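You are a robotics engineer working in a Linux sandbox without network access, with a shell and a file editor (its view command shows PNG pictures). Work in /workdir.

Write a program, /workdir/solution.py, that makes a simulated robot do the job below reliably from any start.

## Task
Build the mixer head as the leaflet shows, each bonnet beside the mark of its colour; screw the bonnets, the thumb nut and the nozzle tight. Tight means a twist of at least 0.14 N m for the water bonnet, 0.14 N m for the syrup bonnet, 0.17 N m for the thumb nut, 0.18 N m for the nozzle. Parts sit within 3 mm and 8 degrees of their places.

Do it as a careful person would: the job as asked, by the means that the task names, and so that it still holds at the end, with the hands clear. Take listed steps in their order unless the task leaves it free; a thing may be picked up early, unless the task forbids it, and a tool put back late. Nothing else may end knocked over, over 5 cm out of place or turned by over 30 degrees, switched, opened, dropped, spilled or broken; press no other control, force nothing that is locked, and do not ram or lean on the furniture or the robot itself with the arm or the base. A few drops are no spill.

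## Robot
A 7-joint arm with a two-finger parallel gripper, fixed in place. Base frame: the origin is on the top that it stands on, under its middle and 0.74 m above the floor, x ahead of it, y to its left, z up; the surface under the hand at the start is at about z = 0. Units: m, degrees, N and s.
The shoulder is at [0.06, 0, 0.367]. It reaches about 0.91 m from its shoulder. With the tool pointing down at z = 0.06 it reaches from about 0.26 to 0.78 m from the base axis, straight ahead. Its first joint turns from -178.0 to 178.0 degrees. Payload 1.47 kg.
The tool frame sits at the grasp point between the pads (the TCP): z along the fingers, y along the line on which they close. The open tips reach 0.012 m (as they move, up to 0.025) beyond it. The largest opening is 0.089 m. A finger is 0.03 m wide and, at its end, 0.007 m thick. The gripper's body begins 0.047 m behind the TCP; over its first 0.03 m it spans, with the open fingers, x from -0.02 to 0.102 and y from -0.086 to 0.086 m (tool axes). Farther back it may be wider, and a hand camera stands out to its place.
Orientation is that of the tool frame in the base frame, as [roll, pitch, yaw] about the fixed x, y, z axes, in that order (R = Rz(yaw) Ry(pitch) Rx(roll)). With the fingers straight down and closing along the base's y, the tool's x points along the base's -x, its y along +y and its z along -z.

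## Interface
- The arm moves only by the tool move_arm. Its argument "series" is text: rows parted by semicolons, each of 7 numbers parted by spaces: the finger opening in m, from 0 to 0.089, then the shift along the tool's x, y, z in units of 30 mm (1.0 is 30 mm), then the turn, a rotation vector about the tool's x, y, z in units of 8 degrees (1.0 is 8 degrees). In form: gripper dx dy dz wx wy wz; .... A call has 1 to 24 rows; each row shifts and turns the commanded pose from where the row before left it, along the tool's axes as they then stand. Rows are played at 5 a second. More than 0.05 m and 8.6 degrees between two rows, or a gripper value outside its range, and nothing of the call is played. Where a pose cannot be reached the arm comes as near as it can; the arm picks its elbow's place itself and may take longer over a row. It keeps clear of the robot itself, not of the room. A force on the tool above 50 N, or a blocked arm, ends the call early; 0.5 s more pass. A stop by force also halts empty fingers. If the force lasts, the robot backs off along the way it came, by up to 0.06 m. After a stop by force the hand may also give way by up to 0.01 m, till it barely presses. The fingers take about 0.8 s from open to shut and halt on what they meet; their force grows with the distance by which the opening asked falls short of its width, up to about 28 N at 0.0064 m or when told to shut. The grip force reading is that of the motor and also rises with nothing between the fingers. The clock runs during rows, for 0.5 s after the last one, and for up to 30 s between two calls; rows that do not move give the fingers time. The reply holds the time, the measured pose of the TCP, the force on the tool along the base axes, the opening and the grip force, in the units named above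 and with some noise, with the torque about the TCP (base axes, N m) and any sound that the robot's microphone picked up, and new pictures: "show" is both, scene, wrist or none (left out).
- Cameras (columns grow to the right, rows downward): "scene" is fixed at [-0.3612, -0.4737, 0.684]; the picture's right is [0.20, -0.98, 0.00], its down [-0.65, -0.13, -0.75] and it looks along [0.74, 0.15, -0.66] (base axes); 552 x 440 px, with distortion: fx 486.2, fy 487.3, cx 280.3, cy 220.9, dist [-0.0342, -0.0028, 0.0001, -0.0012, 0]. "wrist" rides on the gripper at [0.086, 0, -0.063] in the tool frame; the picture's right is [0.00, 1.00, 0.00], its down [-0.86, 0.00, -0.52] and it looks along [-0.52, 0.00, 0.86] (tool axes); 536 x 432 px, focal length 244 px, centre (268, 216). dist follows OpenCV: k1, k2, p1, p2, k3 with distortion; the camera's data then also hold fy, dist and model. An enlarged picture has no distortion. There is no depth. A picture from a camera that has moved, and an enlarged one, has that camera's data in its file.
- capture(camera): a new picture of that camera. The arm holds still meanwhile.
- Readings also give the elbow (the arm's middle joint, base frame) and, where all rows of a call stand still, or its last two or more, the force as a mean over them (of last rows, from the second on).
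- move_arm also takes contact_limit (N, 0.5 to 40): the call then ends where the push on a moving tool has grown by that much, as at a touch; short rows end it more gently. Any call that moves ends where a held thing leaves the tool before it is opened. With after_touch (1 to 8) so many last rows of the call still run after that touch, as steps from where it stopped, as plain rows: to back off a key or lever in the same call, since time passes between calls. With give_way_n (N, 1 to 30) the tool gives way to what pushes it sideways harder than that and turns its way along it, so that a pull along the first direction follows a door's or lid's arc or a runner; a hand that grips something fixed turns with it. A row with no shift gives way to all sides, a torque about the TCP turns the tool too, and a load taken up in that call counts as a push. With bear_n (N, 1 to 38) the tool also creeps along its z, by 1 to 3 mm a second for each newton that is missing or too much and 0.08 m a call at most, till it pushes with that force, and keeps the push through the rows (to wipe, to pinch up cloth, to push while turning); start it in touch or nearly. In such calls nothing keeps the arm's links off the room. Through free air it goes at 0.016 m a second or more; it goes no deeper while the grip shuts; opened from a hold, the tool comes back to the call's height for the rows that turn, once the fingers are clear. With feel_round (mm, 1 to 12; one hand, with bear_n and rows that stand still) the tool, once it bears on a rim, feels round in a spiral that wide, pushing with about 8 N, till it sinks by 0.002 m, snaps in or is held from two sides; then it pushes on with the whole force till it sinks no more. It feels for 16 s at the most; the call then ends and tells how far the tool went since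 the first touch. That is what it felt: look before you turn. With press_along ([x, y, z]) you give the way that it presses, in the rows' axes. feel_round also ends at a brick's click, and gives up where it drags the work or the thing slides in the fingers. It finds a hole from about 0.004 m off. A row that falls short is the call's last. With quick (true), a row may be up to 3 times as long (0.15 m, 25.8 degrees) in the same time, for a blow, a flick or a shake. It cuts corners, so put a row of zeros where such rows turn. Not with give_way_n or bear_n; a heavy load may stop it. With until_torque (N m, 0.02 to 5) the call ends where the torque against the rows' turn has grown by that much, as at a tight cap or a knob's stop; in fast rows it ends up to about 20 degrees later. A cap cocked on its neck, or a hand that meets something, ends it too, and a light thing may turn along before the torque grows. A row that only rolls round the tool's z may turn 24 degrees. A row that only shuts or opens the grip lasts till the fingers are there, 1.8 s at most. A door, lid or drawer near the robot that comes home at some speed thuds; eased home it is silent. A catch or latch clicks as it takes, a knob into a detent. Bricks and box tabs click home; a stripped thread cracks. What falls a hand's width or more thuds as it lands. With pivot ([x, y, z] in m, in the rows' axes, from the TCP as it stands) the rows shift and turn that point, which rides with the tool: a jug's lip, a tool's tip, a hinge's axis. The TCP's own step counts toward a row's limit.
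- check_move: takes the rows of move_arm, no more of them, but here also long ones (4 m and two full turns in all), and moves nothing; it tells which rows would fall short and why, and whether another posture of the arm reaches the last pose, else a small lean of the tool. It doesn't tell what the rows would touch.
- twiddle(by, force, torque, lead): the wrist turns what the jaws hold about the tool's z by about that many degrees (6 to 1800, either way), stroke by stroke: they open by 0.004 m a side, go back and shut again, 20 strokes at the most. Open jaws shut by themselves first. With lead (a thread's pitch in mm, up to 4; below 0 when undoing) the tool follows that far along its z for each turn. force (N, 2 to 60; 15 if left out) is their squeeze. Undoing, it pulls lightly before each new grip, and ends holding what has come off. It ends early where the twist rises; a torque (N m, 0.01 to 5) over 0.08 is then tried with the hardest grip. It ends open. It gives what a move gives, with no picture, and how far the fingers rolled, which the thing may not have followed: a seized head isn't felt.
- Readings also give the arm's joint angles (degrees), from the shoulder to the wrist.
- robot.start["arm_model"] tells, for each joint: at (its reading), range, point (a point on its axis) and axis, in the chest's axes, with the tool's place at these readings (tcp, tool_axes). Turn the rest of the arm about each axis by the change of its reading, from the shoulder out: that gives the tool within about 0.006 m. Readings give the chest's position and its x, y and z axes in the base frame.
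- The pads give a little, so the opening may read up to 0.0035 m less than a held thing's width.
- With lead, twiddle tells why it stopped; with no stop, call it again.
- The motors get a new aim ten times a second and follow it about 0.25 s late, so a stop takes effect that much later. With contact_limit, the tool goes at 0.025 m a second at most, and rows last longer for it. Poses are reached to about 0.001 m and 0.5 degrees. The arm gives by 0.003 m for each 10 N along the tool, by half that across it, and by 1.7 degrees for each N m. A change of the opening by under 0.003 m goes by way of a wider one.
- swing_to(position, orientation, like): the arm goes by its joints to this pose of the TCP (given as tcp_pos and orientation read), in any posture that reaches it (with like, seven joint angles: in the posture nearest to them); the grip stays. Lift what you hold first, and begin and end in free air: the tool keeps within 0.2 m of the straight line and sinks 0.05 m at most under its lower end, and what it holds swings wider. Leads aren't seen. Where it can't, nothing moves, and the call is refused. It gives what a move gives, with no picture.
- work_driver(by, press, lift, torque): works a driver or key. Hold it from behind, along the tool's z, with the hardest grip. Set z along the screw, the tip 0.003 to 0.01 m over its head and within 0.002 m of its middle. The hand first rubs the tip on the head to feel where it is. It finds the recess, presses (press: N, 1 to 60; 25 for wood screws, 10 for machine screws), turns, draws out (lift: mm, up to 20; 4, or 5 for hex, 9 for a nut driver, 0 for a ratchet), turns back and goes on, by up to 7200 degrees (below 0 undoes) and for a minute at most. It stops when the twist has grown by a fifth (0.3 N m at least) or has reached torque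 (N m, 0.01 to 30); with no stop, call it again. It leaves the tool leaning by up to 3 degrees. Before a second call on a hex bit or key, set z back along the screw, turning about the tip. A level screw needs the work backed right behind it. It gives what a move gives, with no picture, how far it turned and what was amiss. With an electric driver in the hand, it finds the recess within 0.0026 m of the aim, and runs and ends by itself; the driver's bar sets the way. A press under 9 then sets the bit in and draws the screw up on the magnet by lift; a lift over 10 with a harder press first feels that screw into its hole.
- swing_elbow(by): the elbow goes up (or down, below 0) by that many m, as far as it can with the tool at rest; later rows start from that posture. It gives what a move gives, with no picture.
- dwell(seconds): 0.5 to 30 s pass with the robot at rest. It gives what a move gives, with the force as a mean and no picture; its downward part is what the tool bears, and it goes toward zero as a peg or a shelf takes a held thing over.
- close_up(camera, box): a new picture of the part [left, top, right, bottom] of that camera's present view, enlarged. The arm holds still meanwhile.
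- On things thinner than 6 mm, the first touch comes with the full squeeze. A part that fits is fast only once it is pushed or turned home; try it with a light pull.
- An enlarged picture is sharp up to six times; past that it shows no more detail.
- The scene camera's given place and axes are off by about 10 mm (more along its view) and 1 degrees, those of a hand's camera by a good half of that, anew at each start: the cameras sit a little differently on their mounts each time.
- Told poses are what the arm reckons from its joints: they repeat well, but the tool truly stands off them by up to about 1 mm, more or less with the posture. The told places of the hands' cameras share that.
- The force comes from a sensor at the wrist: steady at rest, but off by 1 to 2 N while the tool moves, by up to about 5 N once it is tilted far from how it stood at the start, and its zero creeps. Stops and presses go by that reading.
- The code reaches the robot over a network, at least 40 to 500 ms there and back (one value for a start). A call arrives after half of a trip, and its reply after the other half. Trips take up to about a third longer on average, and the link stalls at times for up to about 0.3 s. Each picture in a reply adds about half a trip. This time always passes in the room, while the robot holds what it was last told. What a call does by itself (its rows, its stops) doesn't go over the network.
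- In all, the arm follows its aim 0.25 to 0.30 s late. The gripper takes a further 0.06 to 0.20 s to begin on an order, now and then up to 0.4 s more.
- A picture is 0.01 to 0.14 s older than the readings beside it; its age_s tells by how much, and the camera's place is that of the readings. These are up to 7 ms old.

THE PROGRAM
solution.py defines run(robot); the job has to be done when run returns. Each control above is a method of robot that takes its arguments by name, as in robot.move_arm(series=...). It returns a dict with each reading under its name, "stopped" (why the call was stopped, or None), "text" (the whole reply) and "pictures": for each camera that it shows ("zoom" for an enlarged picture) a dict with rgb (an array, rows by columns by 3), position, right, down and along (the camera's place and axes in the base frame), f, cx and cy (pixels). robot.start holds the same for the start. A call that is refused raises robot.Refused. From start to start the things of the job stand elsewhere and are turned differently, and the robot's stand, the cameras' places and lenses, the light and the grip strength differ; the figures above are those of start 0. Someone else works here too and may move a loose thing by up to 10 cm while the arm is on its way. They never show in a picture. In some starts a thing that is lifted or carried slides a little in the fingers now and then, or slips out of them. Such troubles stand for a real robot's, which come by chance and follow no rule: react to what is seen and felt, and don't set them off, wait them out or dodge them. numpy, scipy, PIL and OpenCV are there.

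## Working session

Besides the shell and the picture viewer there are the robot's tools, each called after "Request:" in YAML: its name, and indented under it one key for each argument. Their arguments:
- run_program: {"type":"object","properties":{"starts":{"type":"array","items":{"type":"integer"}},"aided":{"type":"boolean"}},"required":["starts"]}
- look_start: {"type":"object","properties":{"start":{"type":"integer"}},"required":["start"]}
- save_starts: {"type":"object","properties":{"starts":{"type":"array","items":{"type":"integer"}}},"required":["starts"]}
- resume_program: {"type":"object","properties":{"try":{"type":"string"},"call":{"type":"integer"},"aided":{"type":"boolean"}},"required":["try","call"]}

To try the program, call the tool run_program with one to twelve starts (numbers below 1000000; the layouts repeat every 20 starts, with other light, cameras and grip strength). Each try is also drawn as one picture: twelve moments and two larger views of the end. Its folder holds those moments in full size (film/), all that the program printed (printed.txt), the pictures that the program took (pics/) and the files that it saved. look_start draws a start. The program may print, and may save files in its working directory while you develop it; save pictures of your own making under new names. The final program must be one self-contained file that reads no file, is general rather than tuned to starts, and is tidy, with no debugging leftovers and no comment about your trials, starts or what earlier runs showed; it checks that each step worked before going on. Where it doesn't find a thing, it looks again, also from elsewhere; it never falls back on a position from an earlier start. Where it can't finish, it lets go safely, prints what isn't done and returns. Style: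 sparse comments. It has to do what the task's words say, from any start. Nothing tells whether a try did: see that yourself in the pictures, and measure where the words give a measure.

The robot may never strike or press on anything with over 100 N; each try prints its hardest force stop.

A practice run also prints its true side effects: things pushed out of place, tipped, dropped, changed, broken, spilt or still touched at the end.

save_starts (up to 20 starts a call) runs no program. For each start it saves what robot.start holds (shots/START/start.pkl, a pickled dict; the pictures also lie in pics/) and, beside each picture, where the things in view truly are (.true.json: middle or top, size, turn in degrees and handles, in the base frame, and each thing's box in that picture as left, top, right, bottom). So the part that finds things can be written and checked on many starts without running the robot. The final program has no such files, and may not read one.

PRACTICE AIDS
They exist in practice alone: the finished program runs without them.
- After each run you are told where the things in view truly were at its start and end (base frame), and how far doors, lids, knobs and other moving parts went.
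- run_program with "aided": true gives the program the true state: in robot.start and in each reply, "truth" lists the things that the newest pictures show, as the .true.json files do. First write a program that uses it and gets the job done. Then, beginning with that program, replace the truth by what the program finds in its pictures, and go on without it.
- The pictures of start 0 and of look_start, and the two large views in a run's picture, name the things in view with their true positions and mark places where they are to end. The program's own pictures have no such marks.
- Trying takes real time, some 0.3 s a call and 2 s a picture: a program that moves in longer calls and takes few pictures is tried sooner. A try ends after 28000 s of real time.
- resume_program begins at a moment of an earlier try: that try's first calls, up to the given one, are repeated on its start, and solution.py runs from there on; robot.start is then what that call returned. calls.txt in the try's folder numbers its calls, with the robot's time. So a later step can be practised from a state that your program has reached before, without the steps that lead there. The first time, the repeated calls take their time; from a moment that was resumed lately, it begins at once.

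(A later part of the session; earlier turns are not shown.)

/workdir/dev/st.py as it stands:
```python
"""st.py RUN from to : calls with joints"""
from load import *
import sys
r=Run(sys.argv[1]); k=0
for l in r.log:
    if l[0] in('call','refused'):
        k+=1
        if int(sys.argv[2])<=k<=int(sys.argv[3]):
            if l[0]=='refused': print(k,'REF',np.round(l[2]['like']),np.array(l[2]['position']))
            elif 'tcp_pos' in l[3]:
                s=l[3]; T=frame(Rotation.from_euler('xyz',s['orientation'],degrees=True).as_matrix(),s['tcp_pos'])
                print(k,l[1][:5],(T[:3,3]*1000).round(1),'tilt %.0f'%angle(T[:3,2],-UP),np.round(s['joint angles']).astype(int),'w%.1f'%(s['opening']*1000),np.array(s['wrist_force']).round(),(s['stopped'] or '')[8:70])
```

```bash
cd /workdir; ls; wc -l src/*
```

```text
__pycache__
dev
pics
runs
shots
solution.py
src
start0
tmp
   241 src/a_base.py
    87 src/b_arm.py
   132 src/c_view.py
    83 src/d_body.py
   179 src/e_shapes.py
   143 src/f_parts.py
   192 src/g_find.py
   241 src/h_cell.py
   263 src/h_finder.py
   184 src/i_plan.py
   416 src/j_job.py
  2161 total
```

```bash
cd /workdir/dev; python3 tr.py 028 2005 | head -120
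```

```text
## 028_start2005 felt 4
36/p18 inspect sleeve 0.32 [-3.79 -8.64 -7.84] tilt 90.17 z 21.22
63/p28 TROUBLE sleeve the fingers did not close on the sleeve as they should Trouble('the
71/p31 plan sleeve 9.63 75.00 None 0
104/p38 inspect sleeve 0.10 [-10. -10.01 -8.75] tilt 90.00 z 8.69
104/p38 hunt ['sleeve']
143/p51 plan piston 10.71 60.00 park 0 0
151/p52 TROUBLE piston the hand met something on its way to the piston Trouble('the
185/p63 plan piston 13.99 75.00 park 90 0
207/p66 parked piston 2.59
215/p69 plan piston 13.07 90.00 park 90 2
225/p70 TROUBLE piston the fingers did not close on the piston as they should Trouble('the
233/p73 plan piston 13.39 90.00 park 90 2
243/p74 TROUBLE piston the fingers did not close on the piston as they should Trouble('the
251/p77 plan piston 14.59 90.00 park 90 2
```

```bash
cd /workdir; cd dev; python3 st.py 028_start2005 30 75 | cut -c1-220; cat ../src/j_job.py
```

```text
31 swing [ 452.7 -453.3  136.6] tilt 36 [-60  57   1  65  28  82 -96] w88.9 [-1.  1. -2.] 
33 swing [306.2  -6.1 137.5] tilt 29 [   5    3    0  150   -9   56 -131] w88.9 [ 0.  0. -0.] 
35 swing [265.3 -75.3 140. ] tilt 25 [-34 -13  -2 167  28  45 -59] w88.9 [-1.  1. -2.] 
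37 swing [ 201.4 -692.9  124.2] tilt 15 [ -77   52    0   78   -9   36 -150] w88.9 [ 1. -1. -1.] 
39 swing [ 199.8 -705.6  127.6] tilt 15 [-78  53  -1  76   1  36   1] w88.9 [ 1. -1. -0.] 
41 swing [ 205.  -426.7  130.3] tilt 0 [-69  16  -2 133   1  30  28] w88.9 [-0. -1. -1.] 
43 swing [ 201.9 -411.9  129.8] tilt 0 [ -71   15    0  136    0   29 -131] w88.9 [-0. -0. -1.] 
45 swing [ 217.1 -475.3  128.4] tilt 0 [ -71   24   -1  122    0   35 -112] w88.9 [-0. -0. -1.] 
47 swing [ 215.5 -490.8  128.7] tilt 0 [-70  26  -3 118   2  36  46] w88.9 [-0. -0. -1.] 
49 swing [ 406.7 -558.6  137.4] tilt 0 [-57  49  -2  76   2  55  81] w88.9 [ 0. -0. -1.] 
51 swing [ 413.9 -544.9  137.1] tilt 0 [-57  48   0  79   0  53 -77] w88.9 [-0. -0. -1.] 
54 move_ [ 414.1 -544.9  137.2] tilt 0 [-57  48   0  79   0  54 -77] w28.3 [-0. -0. -1.] 
55 swing [ 408.5 -551.4  139.7] tilt 0 [-56  48  -2  78   2  54  -4] w28.3 [-0. -0. -1.] 
56 move_ [ 408.8 -551.6  110.4] tilt 0 [-56  51  -2  78   2  51  -4] w28.3 [-0. -0. -1.] 
57 move_ [ 409.3 -551.   103.3] tilt 0 [-56  52  -2  78   2  51  -4] w28.3 [ 0. -1. -1.] 
59 move_ [ 409.1 -551.3   96.9] tilt 0 [-56  52  -2  78   2  50  -4] w28.3 [-0. -0. -0.] 
60 move_ [ 408.8 -551.6   49.3] tilt 0 [-56  58  -2  76   2  46  -4] w28.3 [-0. -0. -1.] 
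61 move_ [ 408.2 -551.1   43.1] tilt 0 [-56  59  -2  76   2  46  -4] w28.3 [-0. -0. -1.] 
62 move_ [ 408.2 -551.1   43.1] tilt 0 [-56  59  -2  76   2  46  -4] w8.8 [-0. -0. -1.] 
63 move_ [ 408.2 -551.1   43.1] tilt 0 [-56  59  -2  76   2  46  -4] w27.6 [-0. -0. -1.] 
64 move_ [ 408.2 -551.1   43.1] tilt 0 [-56  59  -2  76   2  46  -4] w27.6 [-0. -0. -1.] 
65 move_ [ 408.9 -551.3  102.8] tilt 0 [-56  52  -2  78   2  51  -4] w27.6 [-0. -0. -1.] 
66 move_ [ 408.  -549.7  137.9] tilt 0 [-56  48  -2  78   2  54  -4] w27.6 [-0.  0. -2.] 
67 swing [ 219.7 -476.6  129. ] tilt 0 [-73  24   1 121  -1  34 -91] w27.6 [ 0. -0. -1.] 
69 swing [ 211.9 -490.3  128.7] tilt 0 [-72  26   0 118   0  36  67] w27.6 [-0. -0. -1.] 
72 move_ [ 211.9 -490.3  128.7] tilt 0 [-72  26   0 118   0  36  67] w27.6 [ 0. -0. -1.] 
73 swing [ 191.6 -482.8  139.8] tilt 15 [-80  22   1 124  26  34  79] w27.6 [ 0. -1. -1.] 
74 move_ [ 191.8 -483.5  111.7] tilt 15 [-80  26   2 123  28  31  77] w27.6 [-0. -0. -1.] 
75 move_ [ 191.9 -483.2   89.1] tilt 15 [-80  29   2 123  29  28  75] w27.6 [ 0. -0. -1.] 


# ---------------------------------------------------------------- handling the parts

STROKE = 220


class Handler(Planner):
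    def __init__(self, robot):
        super().__init__(robot)
        self.exit = None

    def withdraw(self):
        """Goes back along the way by which the hand came down; lets go of a part that is stuck."""
        if self.exit is not None:
            hover, way = self.exit
            goal = moved(self.arm.pose, way * max((hover - self.arm.pose[:3, 3]) @ way, 0))
            stopped = self.arm.line(goal, step=0.005, contact_limit=15)
            if stopped and self.holds():
                self.let_go()
            self.exit = None
            self.heed(stopped)

    def dip(self, goal, way):
        """Eases down to the goal and notes the way back; gives how far short it ended."""
        self.exit = goal[:3, 3] + way, unit(way)
        return self.arm.ease(goal)

    def holds(self):
        return self.held is not None and self.arm.opening > 0.4 * self.held.hold.width

    def pinch(self, thing, tool):
        """Shuts the fingers on a part; a little higher where they meet what it rests on."""
        for lift in (0.8, 1.6, 2.4, 3.2):
            self.arm.set_grip(thing.hold.width - 0.01)
            excess = (self.arm.opening - thing.hold.width) / MM
            trace("shut", excess, (self.arm.pose - tool)[:3, 3] / MM, np.array(self.arm.state["wrist_force"]))
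            if -2.5 < excess < 1.5:
                return
            self.arm.set_grip(thing.hold.width + 2 * GAP)
            if excess < 0:
                break
            self.heed(self.arm.line(moved(tool, lift * MM * UP)))
        raise Trouble(f"the fingers did not close on the {thing.kind.name} as they should")

    def take(self, thing, stop):
        arm, kind, shape, thing.hold = self.arm, thing.kind, thing.kind.shape, stop.hold
        arm.set_grip(stop.hold.width + 2 * GAP)
        self.travel(moved(stop.tool, stop.way))
        self.spoilt.append(stop.tool)
        view = self.shoot(self.around(thing.middle, kind.size + 0.016))
        cues = self.close_cues(thing, [view])
        near, far = (climb(kind, cues, stop.part, np.eye(3), (reach, reach, 0), (0, 0, 0)) for reach in (1, 6))
        score, part = near if near[0] > 0.8 * far[0] else far
        if kind is not SPRING:
            part = fit_pose(shape, part, [view], cues[0].screen, np.eye(3), (2, 2, 0.01, 0.01, 0.01, 0.05))
        trace("hover", kind.name, score, (part - stop.part)[:3, 3] / MM, kind=kind.name, pose=part)
        if score < 0.6 * needed(kind) or gap(part, stop.part) > 4 * MM:
            raise Trouble(f"the {kind.name} is not where it was")
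        tool = part @ inverse(stop.part) @ stop.tool
        self.heed(arm.line(moved(tool, 0.9 * stop.way)))
        if self.dip(tool, stop.way) > 3 * MM:
            raise Trouble(f"the hand met something on its way to the {kind.name}")
        self.pinch(thing, tool)
        self.spoilt.pop()
        held = inverse(arm.pose) @ part
        squared = held[:3, 0] if kind is YOKE else held[:3, 2]
        R = swing_onto(squared, squared * ([0, 1, 0] if stop.hold.endwise else [1, 0, 1])) @ held[:3, :3]
        thing.in_hand = frame(R, apply(held, shape.middle) * [1, 0, 1] - R @ shape.middle)
        self.held, arm.grip = thing, 0.0
        self.withdraw()
        self.check_hold(fresh=True)

    def check_hold(self, fresh=False):
        """Measures how the part sits between the fingers; gives the view, and whether the part has slid.

        One view does not tell a level shift from an upright one: a small one in a fresh grip counts as level."""
        thing, kind, shape = self.held, self.held.kind, self.held.kind.shape
        if not self.holds():
            raise Trouble(f"the {kind.name} has left the fingers")
        thing.pose = self.arm.pose @ thing.in_hand
        view = self.shoot(np.vstack([self.around(point, 0.014) for point in apply(thing.pose, shape.hull)]))
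        cues, expected, level = [Cues(view, thing.middle, FINE)], view.tool @ thing.in_hand, unit(cross(view.tool[:3, 1], UP))
        axes = np.stack([level, view.tool[:3, 1], cross(level, view.tool[:3, 1])], 1)
        band = apply(expected, thing.hold.band)
        pivot = band[np.linalg.norm(band - apply(view.tool, UP * (tip_depth(thing.hold.width) - 8 * MM)), axis=1).argmin()]
        near, _ = climb(kind, cues, expected, axes, (0.4, 0.5, 0), (0, 0, 0), (1, 1, 0.5))
        far, pose = slipped(kind, cues, expected, axes, pivot)
        slid = far > 1.1 * near + 0.03
        slack = (0.5, 0.7, 2, 0.01, 2, 0.01) if slid else (1, 0.7, 0.01, 0.01, 0.01, 0.01) if fresh else (0.01, 0.7, 1, 0.01, 0.01, 0.01)
        pose = pose if slid else expected
        if kind is not SPRING:
            pose = fit_pose(shape, pose, [view], [], axes, slack)
        trace("hold", kind.name, near, far, "SLID" * int(slid), (apply(pose, shape.middle) - apply(expected, shape.middle)) @ axes / MM, angle(pose[:3, 2], expected[:3, 2]), "open", self.arm.opening / MM, kind=kind.name, pose=pose, expected=expected)
        thing.in_hand, thing.pose = inverse(view.tool) @ pose, pose
        return view, slid

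    def stop_at(self, targets, rise=0, lifts=(0, 2, 4, 6)):
        """The best stop for the held part at one of the targets, or a little above; or None."""
        for lift in lifts:
            raised = [moved(target, lift * MM * UP) for target in targets]
            stop = self.stops(self.held, raised, inverse(self.held.in_hand)[None], rise and rise - lift * MM)[1](0)
            if stop:
                return stop
        return None

    def carry(self, targets, rise=0):
        """Brings the held part over one of the targets; gives the stop and a view of the part, or None."""
        for _ in range(3):
            stop = targets and self.stop_at(targets, rise)
            if not stop:
                break
            self.travel(moved(stop.tool, stop.way))
            view, slid = self.check_hold()
            if not slid:
                return stop, view
        return None

    def aligned(self, target):
        """The hand's pose, turned as little as may be, that puts the held part at the target."""
        part = self.arm.pose @ self.held.in_hand
        R = swing_onto(part[:3, 2], target[:3, 2]) @ part[:3, :3]
        if self.held.kind is YOKE:
            R = about("z", (heading(target[:3, 0]) - heading(R[:, 0]) + 90) % 180 - 90) @ R
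        return frame(R, target[:3, 3]) @ inverse(self.held.in_hand)

    def let_go(self):
        thing = self.held
        thing.pose, self.held = self.arm.pose @ thing.in_hand, None
        self.arm.set_grip(thing.hold.width + 2 * GAP)
        self.withdraw()

    def parking(self):
        """Places on the bench for the part as it is held; standing if that can be."""
        thing, kind = self.held, self.held.kind
        spots = self.free_spots(thing)
        for turns, lift in ((None, 0), (kind.rests()[::3], 0), (kind.rests()[::3], 0.01), (kind.rests()[::3], 0.02)):
            for spot in spots:
                targets = self.resting(thing, spot, True) if turns is None else [
                    frame(R, spot + UP * (kind.depth(R) + lift) - R @ kind.shape.middle) for R in turns]
                if self.stop_at(targets, lifts=(0, 3)):
                    return targets
        return []

    def lower(self):
        """Lowers what the hand holds till it touches, and lets go."""
        if self.holds():
            pose = self.arm.pose
            self.dip(moved(pose, -UP * (self.lowest(pose) + 2 * MM)), UP * pose[2, 3])
            self.let_go()

    def unload(self):
        """Puts the held part on a free place as it hangs from the upright hand."""
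        for spot in self.free_spots(self.held):
            tools = frame(about("z", span(0, 345, 15)) @ DOWN, spot + 0.12 * UP)
            joints, reached = posture(tools)
            if reached.any():
                room = self.room(moved(tools[reached], -0.085 * UP), self.balls(), joints=joints[reached])
                self.travel(tools[reached][room.argmax()])
                return self.lower()
        raise Trouble(f"there is no room to put the {self.held.kind.name} down")

    def park(self, targets=None):
        """Puts the held part down on the bench."""
        carried = self.carry(targets or []) or self.carry(self.parking())
        if not carried:
            return self.unload()
        stop = carried[0]
        goal = moved(self.aligned(stop.part), -MM * UP)
        self.heed(self.arm.line(moved(goal, 0.9 * stop.way)))
        short = self.dip(goal, stop.way)
        trace("parked", self.held.kind.name, short / MM, kind=self.held.kind.name, pose=stop.part)
        if short > 6 * MM:
            self.crowded.append(stop.part[:3, 3])
            raise Trouble("the place on the bench is not free")
        self.let_go()

    def foot(self, seat):
        """The height of the held part's foot over the body, in mm."""
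        return (inverse(seat.body) @ self.arm.pose @ self.held.in_hand)[2, 3] / MM

    def view_of(self, seat):
        return self.shoot(self.around(seat.pose((DECK + seat.entry) / 2)[:3, 3], 0.075))

    def look_at_body(self, seat, views):
        """Measures the body anew from where the hand is now."""
        solids = [solid for thing in self.things for solid in thing.solids()]
        body = fit_pose(VALVE, self.body, views, solids, np.eye(3), (1, 1, 0.7, 0.01, 0.01, 0.15))
        trace("body", (apply(body, UP * 0.05) - apply(self.body, UP * 0.05)) / MM, kind="body", pose=body)
        seat.body = body if gap(body, self.body) < 3 * MM else self.body

    def sink(self, seat, goal, depth):
        """Lowers the held part into its seat; where it lands on a rim, lifts it a little and tries the likeliest
        other place, toward where it sank deepest. Tells whether it is in, or so far in that it will drop home."""
        arm, spots = self.arm, grid(span(-3, 3, 0.25), span(-3, 3, 0.25), [0])
        fits = np.exp(-(np.linalg.norm(spots - spots[:, None], axis=2) / 0.75) ** 4)
        odds, shift, lifted, feet, aways = (1 + (spots ** 2).sum(1) / 1.5) ** -2.5, np.zeros(3), [], [], []
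        for tries in range(11):
            arm.line(*lifted, moved(goal, shift * MM), step=0.0015, contact_limit=8 if tries else 5)
            foot, place = self.foot(seat), (arm.pose - goal)[:3, 3] / MM
            trace("peck" if tries else "sunk", foot, "of", depth, shift[:2], place[:2], np.array(arm.state["wrist_force"]))
            guided = foot < min(seat.entry - 4, depth + 9)
            if not self.holds() or foot < depth + 2.2 or guided and tries >= 7:
                break
            feet.append(foot)
            aways.append(np.minimum(np.linalg.norm((spots - place)[:, :2], axis=1), 2.2))
            odds = odds * (1 - 0.85 * fits[np.linalg.norm(spots - place, axis=1).argmin()])
            chamfer = np.exp(5 * np.clip(feet - np.mean(feet), -1.5, 1.5) @ aways)
            last, shift = shift, spots[(fits @ (odds * chamfer)).argmax()] + 0.6 * (shift - place) * [1, 1, 0]
            lifted = [moved(goal, (across + UP * (place[2] + 1.4)) * MM) for across in (last, shift)]
        return self.holds() and (guided or foot < depth + 2.2)

    def insert(self, seat):
        """Sets the held part into its seat and lets go; tells whether the grip allowed that."""
        arm, thing = self.arm, self.held
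        targets, rise = self.seating(seat)
        carried = self.carry(targets, rise)
        if not carried:
            return False
        stop, view = carried
        depth = seat.rest + seat.drop + (stop.part - targets[0])[2, 3] / MM
        self.look_at_body(seat, [view, self.view_of(seat)])
        self.heed(arm.line(self.aligned(seat.pose(seat.entry + 6)), step=0.008))
        seat.thing, goal = thing, self.aligned(seat.pose(depth - (depth < seat.rest + 0.5)))
        self.exit = goal[:3, 3] + UP * max(0.06, rise + 0.01), UP
        if not self.sink(seat, goal, depth):
            raise Trouble(f"the {thing.kind.name} would not go in")
        self.let_go()
        return True

    def height_at(self, seat, views):
        """How high the part's foot is on its seat, in mm; infinite where it is askew or does not show."""
        thing, kind = seat.thing, seat.kind
        self.look_at_body(seat, views)
        cues = self.close_cues(thing, views)
        steps = grid(span(-0.5, 0.5, 0.25), span(-0.5, 0.5, 0.25), [0]) * MM
        poses = [seat.pose(height) for height in np.arange(seat.home - 4, seat.entry + 4)]
        score, pose = best_pose(kind, cues, [(T[:3, :3], apply(T, kind.shape.middle) + steps) for T in poses])
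        askew, leaning = climb(kind, cues, pose, np.eye(3), (4, 4, 4), (12, 12, 0), (1, 0.5))
        if askew > 1.2 * score + 0.05:
            pose = leaning
        trace("seated", kind.name, score, askew, apply(inverse(seat.pose(0)), pose[:3, 3]) / MM, angle(pose[:3, 2], UP), kind=kind.name, pose=pose)
        if max(score, askew) < 0.6 * needed(kind):
            return np.inf
        thing.pose, foot = pose, apply(inverse(seat.pose(0)), pose[:3, 3]) / MM
        return foot[2] if np.hypot(*foot[:2]) < 2.5 and angle(pose[:3, 2], UP) < 6 else np.inf

    def sits(self, seat, height, play, here=True):
        """Whether the part is on its seat no higher than that, seen from here or else from two sides."""
        thing = seat.thing
        thing.pose = seat.pose(height)
        if here and self.height_at(seat, [self.view_of(seat)]) < height + play:
            return True
        thing.pose = seat.pose(height)
        return self.height_at(seat, self.close_views(thing)) < height + play

    def spin(self, seat, degrees, torque):
        """Turns a part on its thread stroke by stroke; tells whether the twist stopped it."""
        arm, thread, width, way = self.arm, seat.thread, seat.kind.holds[0].width, np.sign(degrees)
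        foot = np.clip(seat.thing.pose[2, 3] / MM, seat.home, thread.start)
        tools = seat.pose(thread.tips) @ frame(about("z", span(0, 355, 5)) @ DOWN, UP * tip_depth(width))
        tool = tools[np.abs(posture(tools)[0][:, 6] + way * STROKE / 2).argmin()]
        rise = UP * (seat.kind.shape.height + 0.015 - thread.tips * MM)
        arm.set_grip(width + 2 * GAP)
        self.travel(moved(tool, foot * MM * UP + rise))
        self.look_at_body(seat, [self.view_of(seat)])
        tool[:2, 3] = seat.pose(0)[:2, 3]
        wound, stopped = arm.joints[6], None
        for _ in range(int(abs(degrees) / STROKE) + 1):
            if self.dip(moved(tool, foot * MM * UP), rise + 0.03 * UP) > 3 * MM:
                raise Trouble(f"the hand met something at the {seat.kind.name}")
            stopped = arm.call("twiddle", by=way * STROKE, lead=way * thread.pitch, torque=torque)
            trace("twiddle", arm.state.get("fingers rolled"), "z", (arm.pose - tool)[2, 3] / MM, arm.joints, arm.opening / MM)
            arm.set_grip(width + 0.008)
            if stopped:
                break
            foot = np.clip(foot - way * STROKE / 360 * thread.pitch, seat.home, thread.start)
            back = wound - arm.joints[6]
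            self.heed(arm.roll(back + (heading(arm.pose[:3, 0]) - heading(tool[:3, 0]) - back + 180) % 360 - 180))
        self.withdraw()
        return bool(stopped) and "twist" in stopped

    def tighten(self, seat):
        thread = seat.thread
        length = 360 * (thread.start - seat.home) / thread.pitch
        stopped = self.spin(seat, length + 720, 1.6 * thread.torque)
        home = self.sits(seat, seat.home, 2.2)
        if home and not stopped:
            stopped = self.spin(seat, 360, 1.25 * thread.torque)
        if stopped and not home:
            self.spin(seat, -length, 3 * thread.torque)
        seat.done = stopped and home
        if not seat.done:
            seat.thing.fitted = False
            raise Trouble(f"the {seat.kind.name} did not come tight")


# ---------------------------------------------------------------- the job

class Builder(Handler):
    def fetch(self, seat):
        """Takes a part for the seat; stands it up first, or moves a neighbour aside, where no grip serves."""
        things = [thing for thing in self.loose() if thing.kind is seat.kind]
        if not things:
            self.hunt([seat.kind])
            if not any(thing.kind is seat.kind for thing in self.loose()):
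                raise Lacking(f"no {seat.kind.name} was found")
            return
        thing = min(things, key=lambda thing: thing.failures + gap(thing.pose, seat.pose(0)))
        if not self.look_over(thing):
            return
        if thing.faint and thing.failures > 1:
            return self.forget(thing)
        thing.failures += 1
        (stop, targets), place, failures = self.plan(thing, seat), thing.middle, thing.failures
        near = [other for other in self.loose() if other is not thing and other.moves < 2 and np.linalg.norm(other.middle - place) < 0.13]
        for other in sorted(near, key=lambda other: np.linalg.norm(other.middle - place))[:3]:
            if stop is None and other in self.things and self.look_over(other):
                (stop, targets), thing = self.plan(other, None), other
        if stop is None:
            if failures == 3:
                self.furnish(self.survey(0.08, 20))
            raise (Trouble if failures < 8 else Lacking)(f"no grip was found for the {seat.kind.name}")
        self.take(thing, stop)
        thing.failures = 0
        if targets:
            self.park(targets)
            thing.moves += 1

    def look_over(self, thing):
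        """Measures a part and checks on its neighbours; tells whether it is still there."""
        place, absent = thing.middle, self.missing()
        if self.inspect(thing):
            self.review([self.shoot(self.around(thing.middle, 0.16))])
        self.hunt([kind for kind in self.missing() if kind not in absent], place)
        return thing in self.things

    def advance(self, seat):
        """Brings a step one stage nearer to its end."""
        if self.held:
            thing = self.held
            thing.failures += 1
            if thing.kind is not seat.kind or thing.failures > 2 or not self.insert(seat):
                seat.thing = None
                return self.park()
            thing.fitted = self.sits(seat, seat.rest, 5.5 if seat.thread else 3)
        elif seat.thing and not seat.thing.fitted:
            seat.thing.fitted = self.sits(seat, seat.rest, 5.5 if seat.thread else 3, here=False)
        elif seat.thing:
            return self.tighten(seat)
        else:
            return self.fetch(seat)
        if seat.thing.fitted:
            seat.done = seat.thread is None
        else:
            thing, seat.thing = seat.thing, None
            self.look_over(thing)

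    def recover(self, seat):
        """After a mishap: clears the hand, and finds a part that has slipped out."""
        self.arm.play(self.arm.still(2))
        lost = self.held if self.held and not self.holds() else None
        if lost:
            lost.pose, self.held = self.arm.pose @ lost.in_hand, None
        self.withdraw()
        if self.held:
            self.check_hold()
        if lost:
            self.arm.set_grip(FULL_OPEN)
            over = lost.kind is seat.kind and np.linalg.norm((lost.middle - seat.pose(0)[:3, 3])[:2]) < 0.015
            seat.thing = lost if over else None
            if not over:
                self.things.remove(lost)
                self.hunt([lost.kind], lost.middle * [1, 1, 0])

    def fill(self, seat):
        """Does one step of the leaflet; tells whether that worked."""
        seat.body, mishap = self.body, False
        for _ in range(24):
            try:
                if mishap:
                    mishap = False
                    self.recover(seat)
                self.advance(seat)
            except (Trouble, ValueError) as trouble:
                print(f"At the {seat.kind.name}: {trouble}")
                trace("TROUBLE", seat.kind.name, trouble, repr(trouble)[:12])
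                mishap = True
            if seat.done:
                break
        return seat.done

    def stand_clear(self):
        """Puts down what the hand may still hold, and lifts it clear."""
        for action in (self.withdraw, lambda: self.holds() and self.park(), self.withdraw, self.lower,
                       lambda: self.travel(self.sight(self.body[:3, 3], 0.36, 15))):
            try:
                action()
            except Trouble as trouble:
                print("While clearing up:", trouble)


def run(robot):
    builder, steps = Builder(robot), seats()
    try:
        builder.explore()
        for seat in steps:
            trace("=====", seat.kind.name)
            if not builder.fill(seat):
                break
    except (Trouble, Lacking) as trouble:
        print("Stopped:", trouble)
    if builder.body is not None:
        builder.stand_clear()
    undone = [seat.kind.name for seat in steps if not seat.done]
    print("Not done: " + ", ".join(undone) if undone else "The mixer head is built and tight.")
```

```bash
cd /workdir; ls runs | tail -15; d=$(ls -d runs/028*2005*); ls $d; sed -n 1,140p $d/printed.txt | cut -c1-200; cat dev/tr.py; cat dev/pics.py
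```

```text
027_start2015
027_start2016
027_start2017
027_start2018
027_start2019
028_start1002
028_start2005
028_start2008
028_start2011
028_start2012
028_start2013
028_start2014
028_start2015
028_start2017
028_start2019
calls.txt
film
film.png
log.pkl
pics
printed.txt
solution.py
trace.txt
At the sleeve: the fingers did not close on the sleeve as they should
At the piston: the hand met something on its way to the piston
At the piston: the fingers did not close on the piston as they should
At the piston: the fingers did not close on the piston as they should
At the piston: the fingers did not close on the piston as they should
The mixer head is built and tight.
real 2445 cpu 167 pics 194
"""odd events of runs: tr.py 013 [start]"""
import sys,glob,re
def nums(s): return [float(x) for x in re.findall(r'-?\d+\.?\d*',s)]
for d in sorted(glob.glob('/workdir/runs/%s_start%s'%(sys.argv[1],sys.argv[2] if len(sys.argv)>2 else '*'))):
    out=[]; felt=0; last=''; rep=0
    for l in open(d+'/trace.txt'):
        m=re.match(r'\[(\d+) p(\d+) (\d+)s\] (.*)',l)
        if not m: out.append(l.rstrip()[:150]); continue
        t=m[4]; w=t.split()[0]; n=nums(t); odd=False
        if w in('TROUBLE','doubt','hunt','parked') or 'SLID' in t: odd=True
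        if w=='peck': felt+=1
        if w=='sunk': depth=n[1]
        if w=='inspect': odd=n[0]<(.36 if 'spring' in t else .48) or max(map(abs,n[1:4]))>4
        if w=='plan': odd='inf' in t or n[0]>6
        if w=='stop:': odd=not any(x in t for x in('changed by as much','sank and bears','rose to the torque'))
        if w=='seated': odd=n[-1]>3 or n[0]<.35
        if w=='views': odd=n[0]<n[1]
        if w=='calibrated': odd=n[-1]>.3
        if odd:
            t=re.sub(r'\s+',' ',t)[:125]
            if t==last: rep+=1
            else: out.append('%s/p%s %s'%(m[1],m[2],t))
            last=t
    print('##',d.split('/')[-1],'felt',felt); print('\n'.join(out[:int(sys.argv[3]) if len(sys.argv)>3 else 14]))
"""pics.py run i j k.. : pictures with the poses traced right after them"""
from load import *
import sys
r=Run(sys.argv[1]); ims=[]; lab=[]; K={k.name:k.shape for k in KINDS}; K['body']=VALVE
idx=[]
for a in sys.argv[2:]:
    if '-' in a: x,y=map(int,a.split('-')); idx+=range(x,y+1)
    else: idx.append(int(a))
for i in idx:
    v=r.view(i); im=v.rgb.copy(); t=str(i)
    for d in r.data:
        if 'pose' in d[2] and d[1] not in('found','parked') and (d[3]==i or d[1]=='inspect' and d[3]==i+1):
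            s=K[d[2]['kind']]; P=d[2]['pose']; dots(v,apply(P,s.outline(P,v.eye,9*v.pixel(P[:3,3]))[:,:3]),im=im); t+=' '+d[1]
    ims.append(im); lab.append(t)
n=len(ims); cols=4 if n>9 else min(n,3)
sheet(ims,'/workdir/tmp/a.png',cols,340 if n>9 else 420,lab)
```

```bash
cd /workdir; grep -n -E "shut|hover|TROUBLE|plan|inspect" runs/028_start2005/trace.txt | sed -n 1,40p | tr -s ' ' | cut -c1-170; cd dev; python3 pics.py 028_start2005 27 28 52 66 69 70 74 78 82
```

```text
23:[32 p16 63s] inspect nozzle 0.58 [-0.14 -0.34 -0.01] tilt 0.19 z -0.01
24:[36 p18 69s] inspect sleeve 0.32 [-3.79 -8.64 -7.84] tilt 90.17 z 21.22
25:[40 p20 78s] inspect spring 0.52 [0. 0. 0.] tilt 0.00 z 0.00
26:[44 p22 84s] inspect spring 0.54 [-1. -1. 0.] tilt 0.00 z 0.00
28:[48 p24 92s] inspect sleeve 0.56 [-0.13 0.33 0.15] tilt 90.06 z 8.86
30:[52 p26 100s] inspect sleeve 0.74 [0.14 0.21 0.45] tilt 0.20 z 0.45
31:[53 p27 100s] plan sleeve 1.21 0.00 None 0
32:[58 p28 107s] hover sleeve 0.73 [-0.28 -0.02 0. ]
33:[62 p28 113s] shut -9.20 [-1. -0.33 -0.31] [-0.4 -0.4 -0.7]
34:[63 p28 114s] TROUBLE sleeve the fingers did not close on the sleeve as they should Trouble('the
35:[70 p30 126s] inspect sleeve 0.55 [-0.14 -0.25 0.26] tilt 90.08 z 9.13
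36:[71 p31 126s] plan sleeve 9.63 75.00 None 0
37:[76 p32 137s] hover sleeve 0.69 [-0.12 0.03 0. ]
38:[80 p32 143s] shut -0.50 [-0.25 -0.4 1.05] [ 0.4 -0.6 -1.2]
47:[104 p38 177s] inspect sleeve 0.10 [-10. -10.01 -8.75] tilt 90.00 z 8.69
52:[112 p42 187s] inspect sleeve 0.71 [-0.39 -0.18 0.32] tilt 0.07 z 0.32
53:[113 p43 187s] plan sleeve 1.21 0.00 None 0
54:[118 p44 196s] hover sleeve 0.74 [-0.37 1.15 0. ]
55:[122 p44 202s] shut -0.20 [-0.44 0.04 0.12] [ 0.2 -0.3 -0.8]
63:[142 p50 229s] inspect piston 0.81 [-0.59 -0.24 1.5 ] tilt 84.91 z 6.86
64:[143 p51 229s] plan piston 10.71 60.00 park 0 0
65:[148 p52 242s] hover piston 0.72 [ 0.12 -0.82 -0. ]
67:[151 p52 247s] TROUBLE piston the hand met something on its way to the piston Trouble('the
68:[158 p54 258s] inspect piston 0.81 [ 0.41 -0.22 0.21] tilt 0.06 z 0.21
69:[159 p55 258s] plan piston 0.01 0.00 None 0
70:[162 p56 263s] hover piston 0.84 [-0.53 0.23 -0. ]
71:[166 p56 269s] shut 0.10 [-0.55 -0.71 0.14] [-0.2 -0.4 -1. ]
79:[184 p62 296s] inspect piston 0.78 [-0.1 -0.08 0.27] tilt 85.02 z 7.18
80:[185 p63 296s] plan piston 13.99 75.00 park 90 0
81:[190 p64 316s] hover piston 0.76 [ 0.63 0.25 -0. ]
82:[194 p64 322s] shut 0.10 [0.37 0.28 0.53] [ 0.1 -0.1 -0.4]
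87:[214 p68 353s] inspect piston 0.84 [ 0.45 -0.98 -0.77] tilt 84.97 z 6.90
88:[215 p69 353s] plan piston 13.07 90.00 park 90 2
89:[220 p70 370s] hover piston 0.66 [-0.2 -0.75 -0. ]
90:[224 p70 376s] shut -7.40 [ 0.42 -1.05 1.9 ] [-0.4 -1.5 1.1]
91:[225 p70 377s] TROUBLE piston the fingers did not close on the piston as they should Trouble('the
92:[232 p72 388s] inspect piston 0.84 [-2.87 1.88 0.31] tilt 84.78 z 7.13
93:[233 p73 388s] plan piston 13.39 90.00 park 90 2
94:[238 p74 404s] hover piston 0.70 [ 0.44 0.34 -0. ]
95:[242 p74 411s] shut -8.10 [ 0.54 -0.98 1.7 ] [ 0.8 -0.6 2.5]
```

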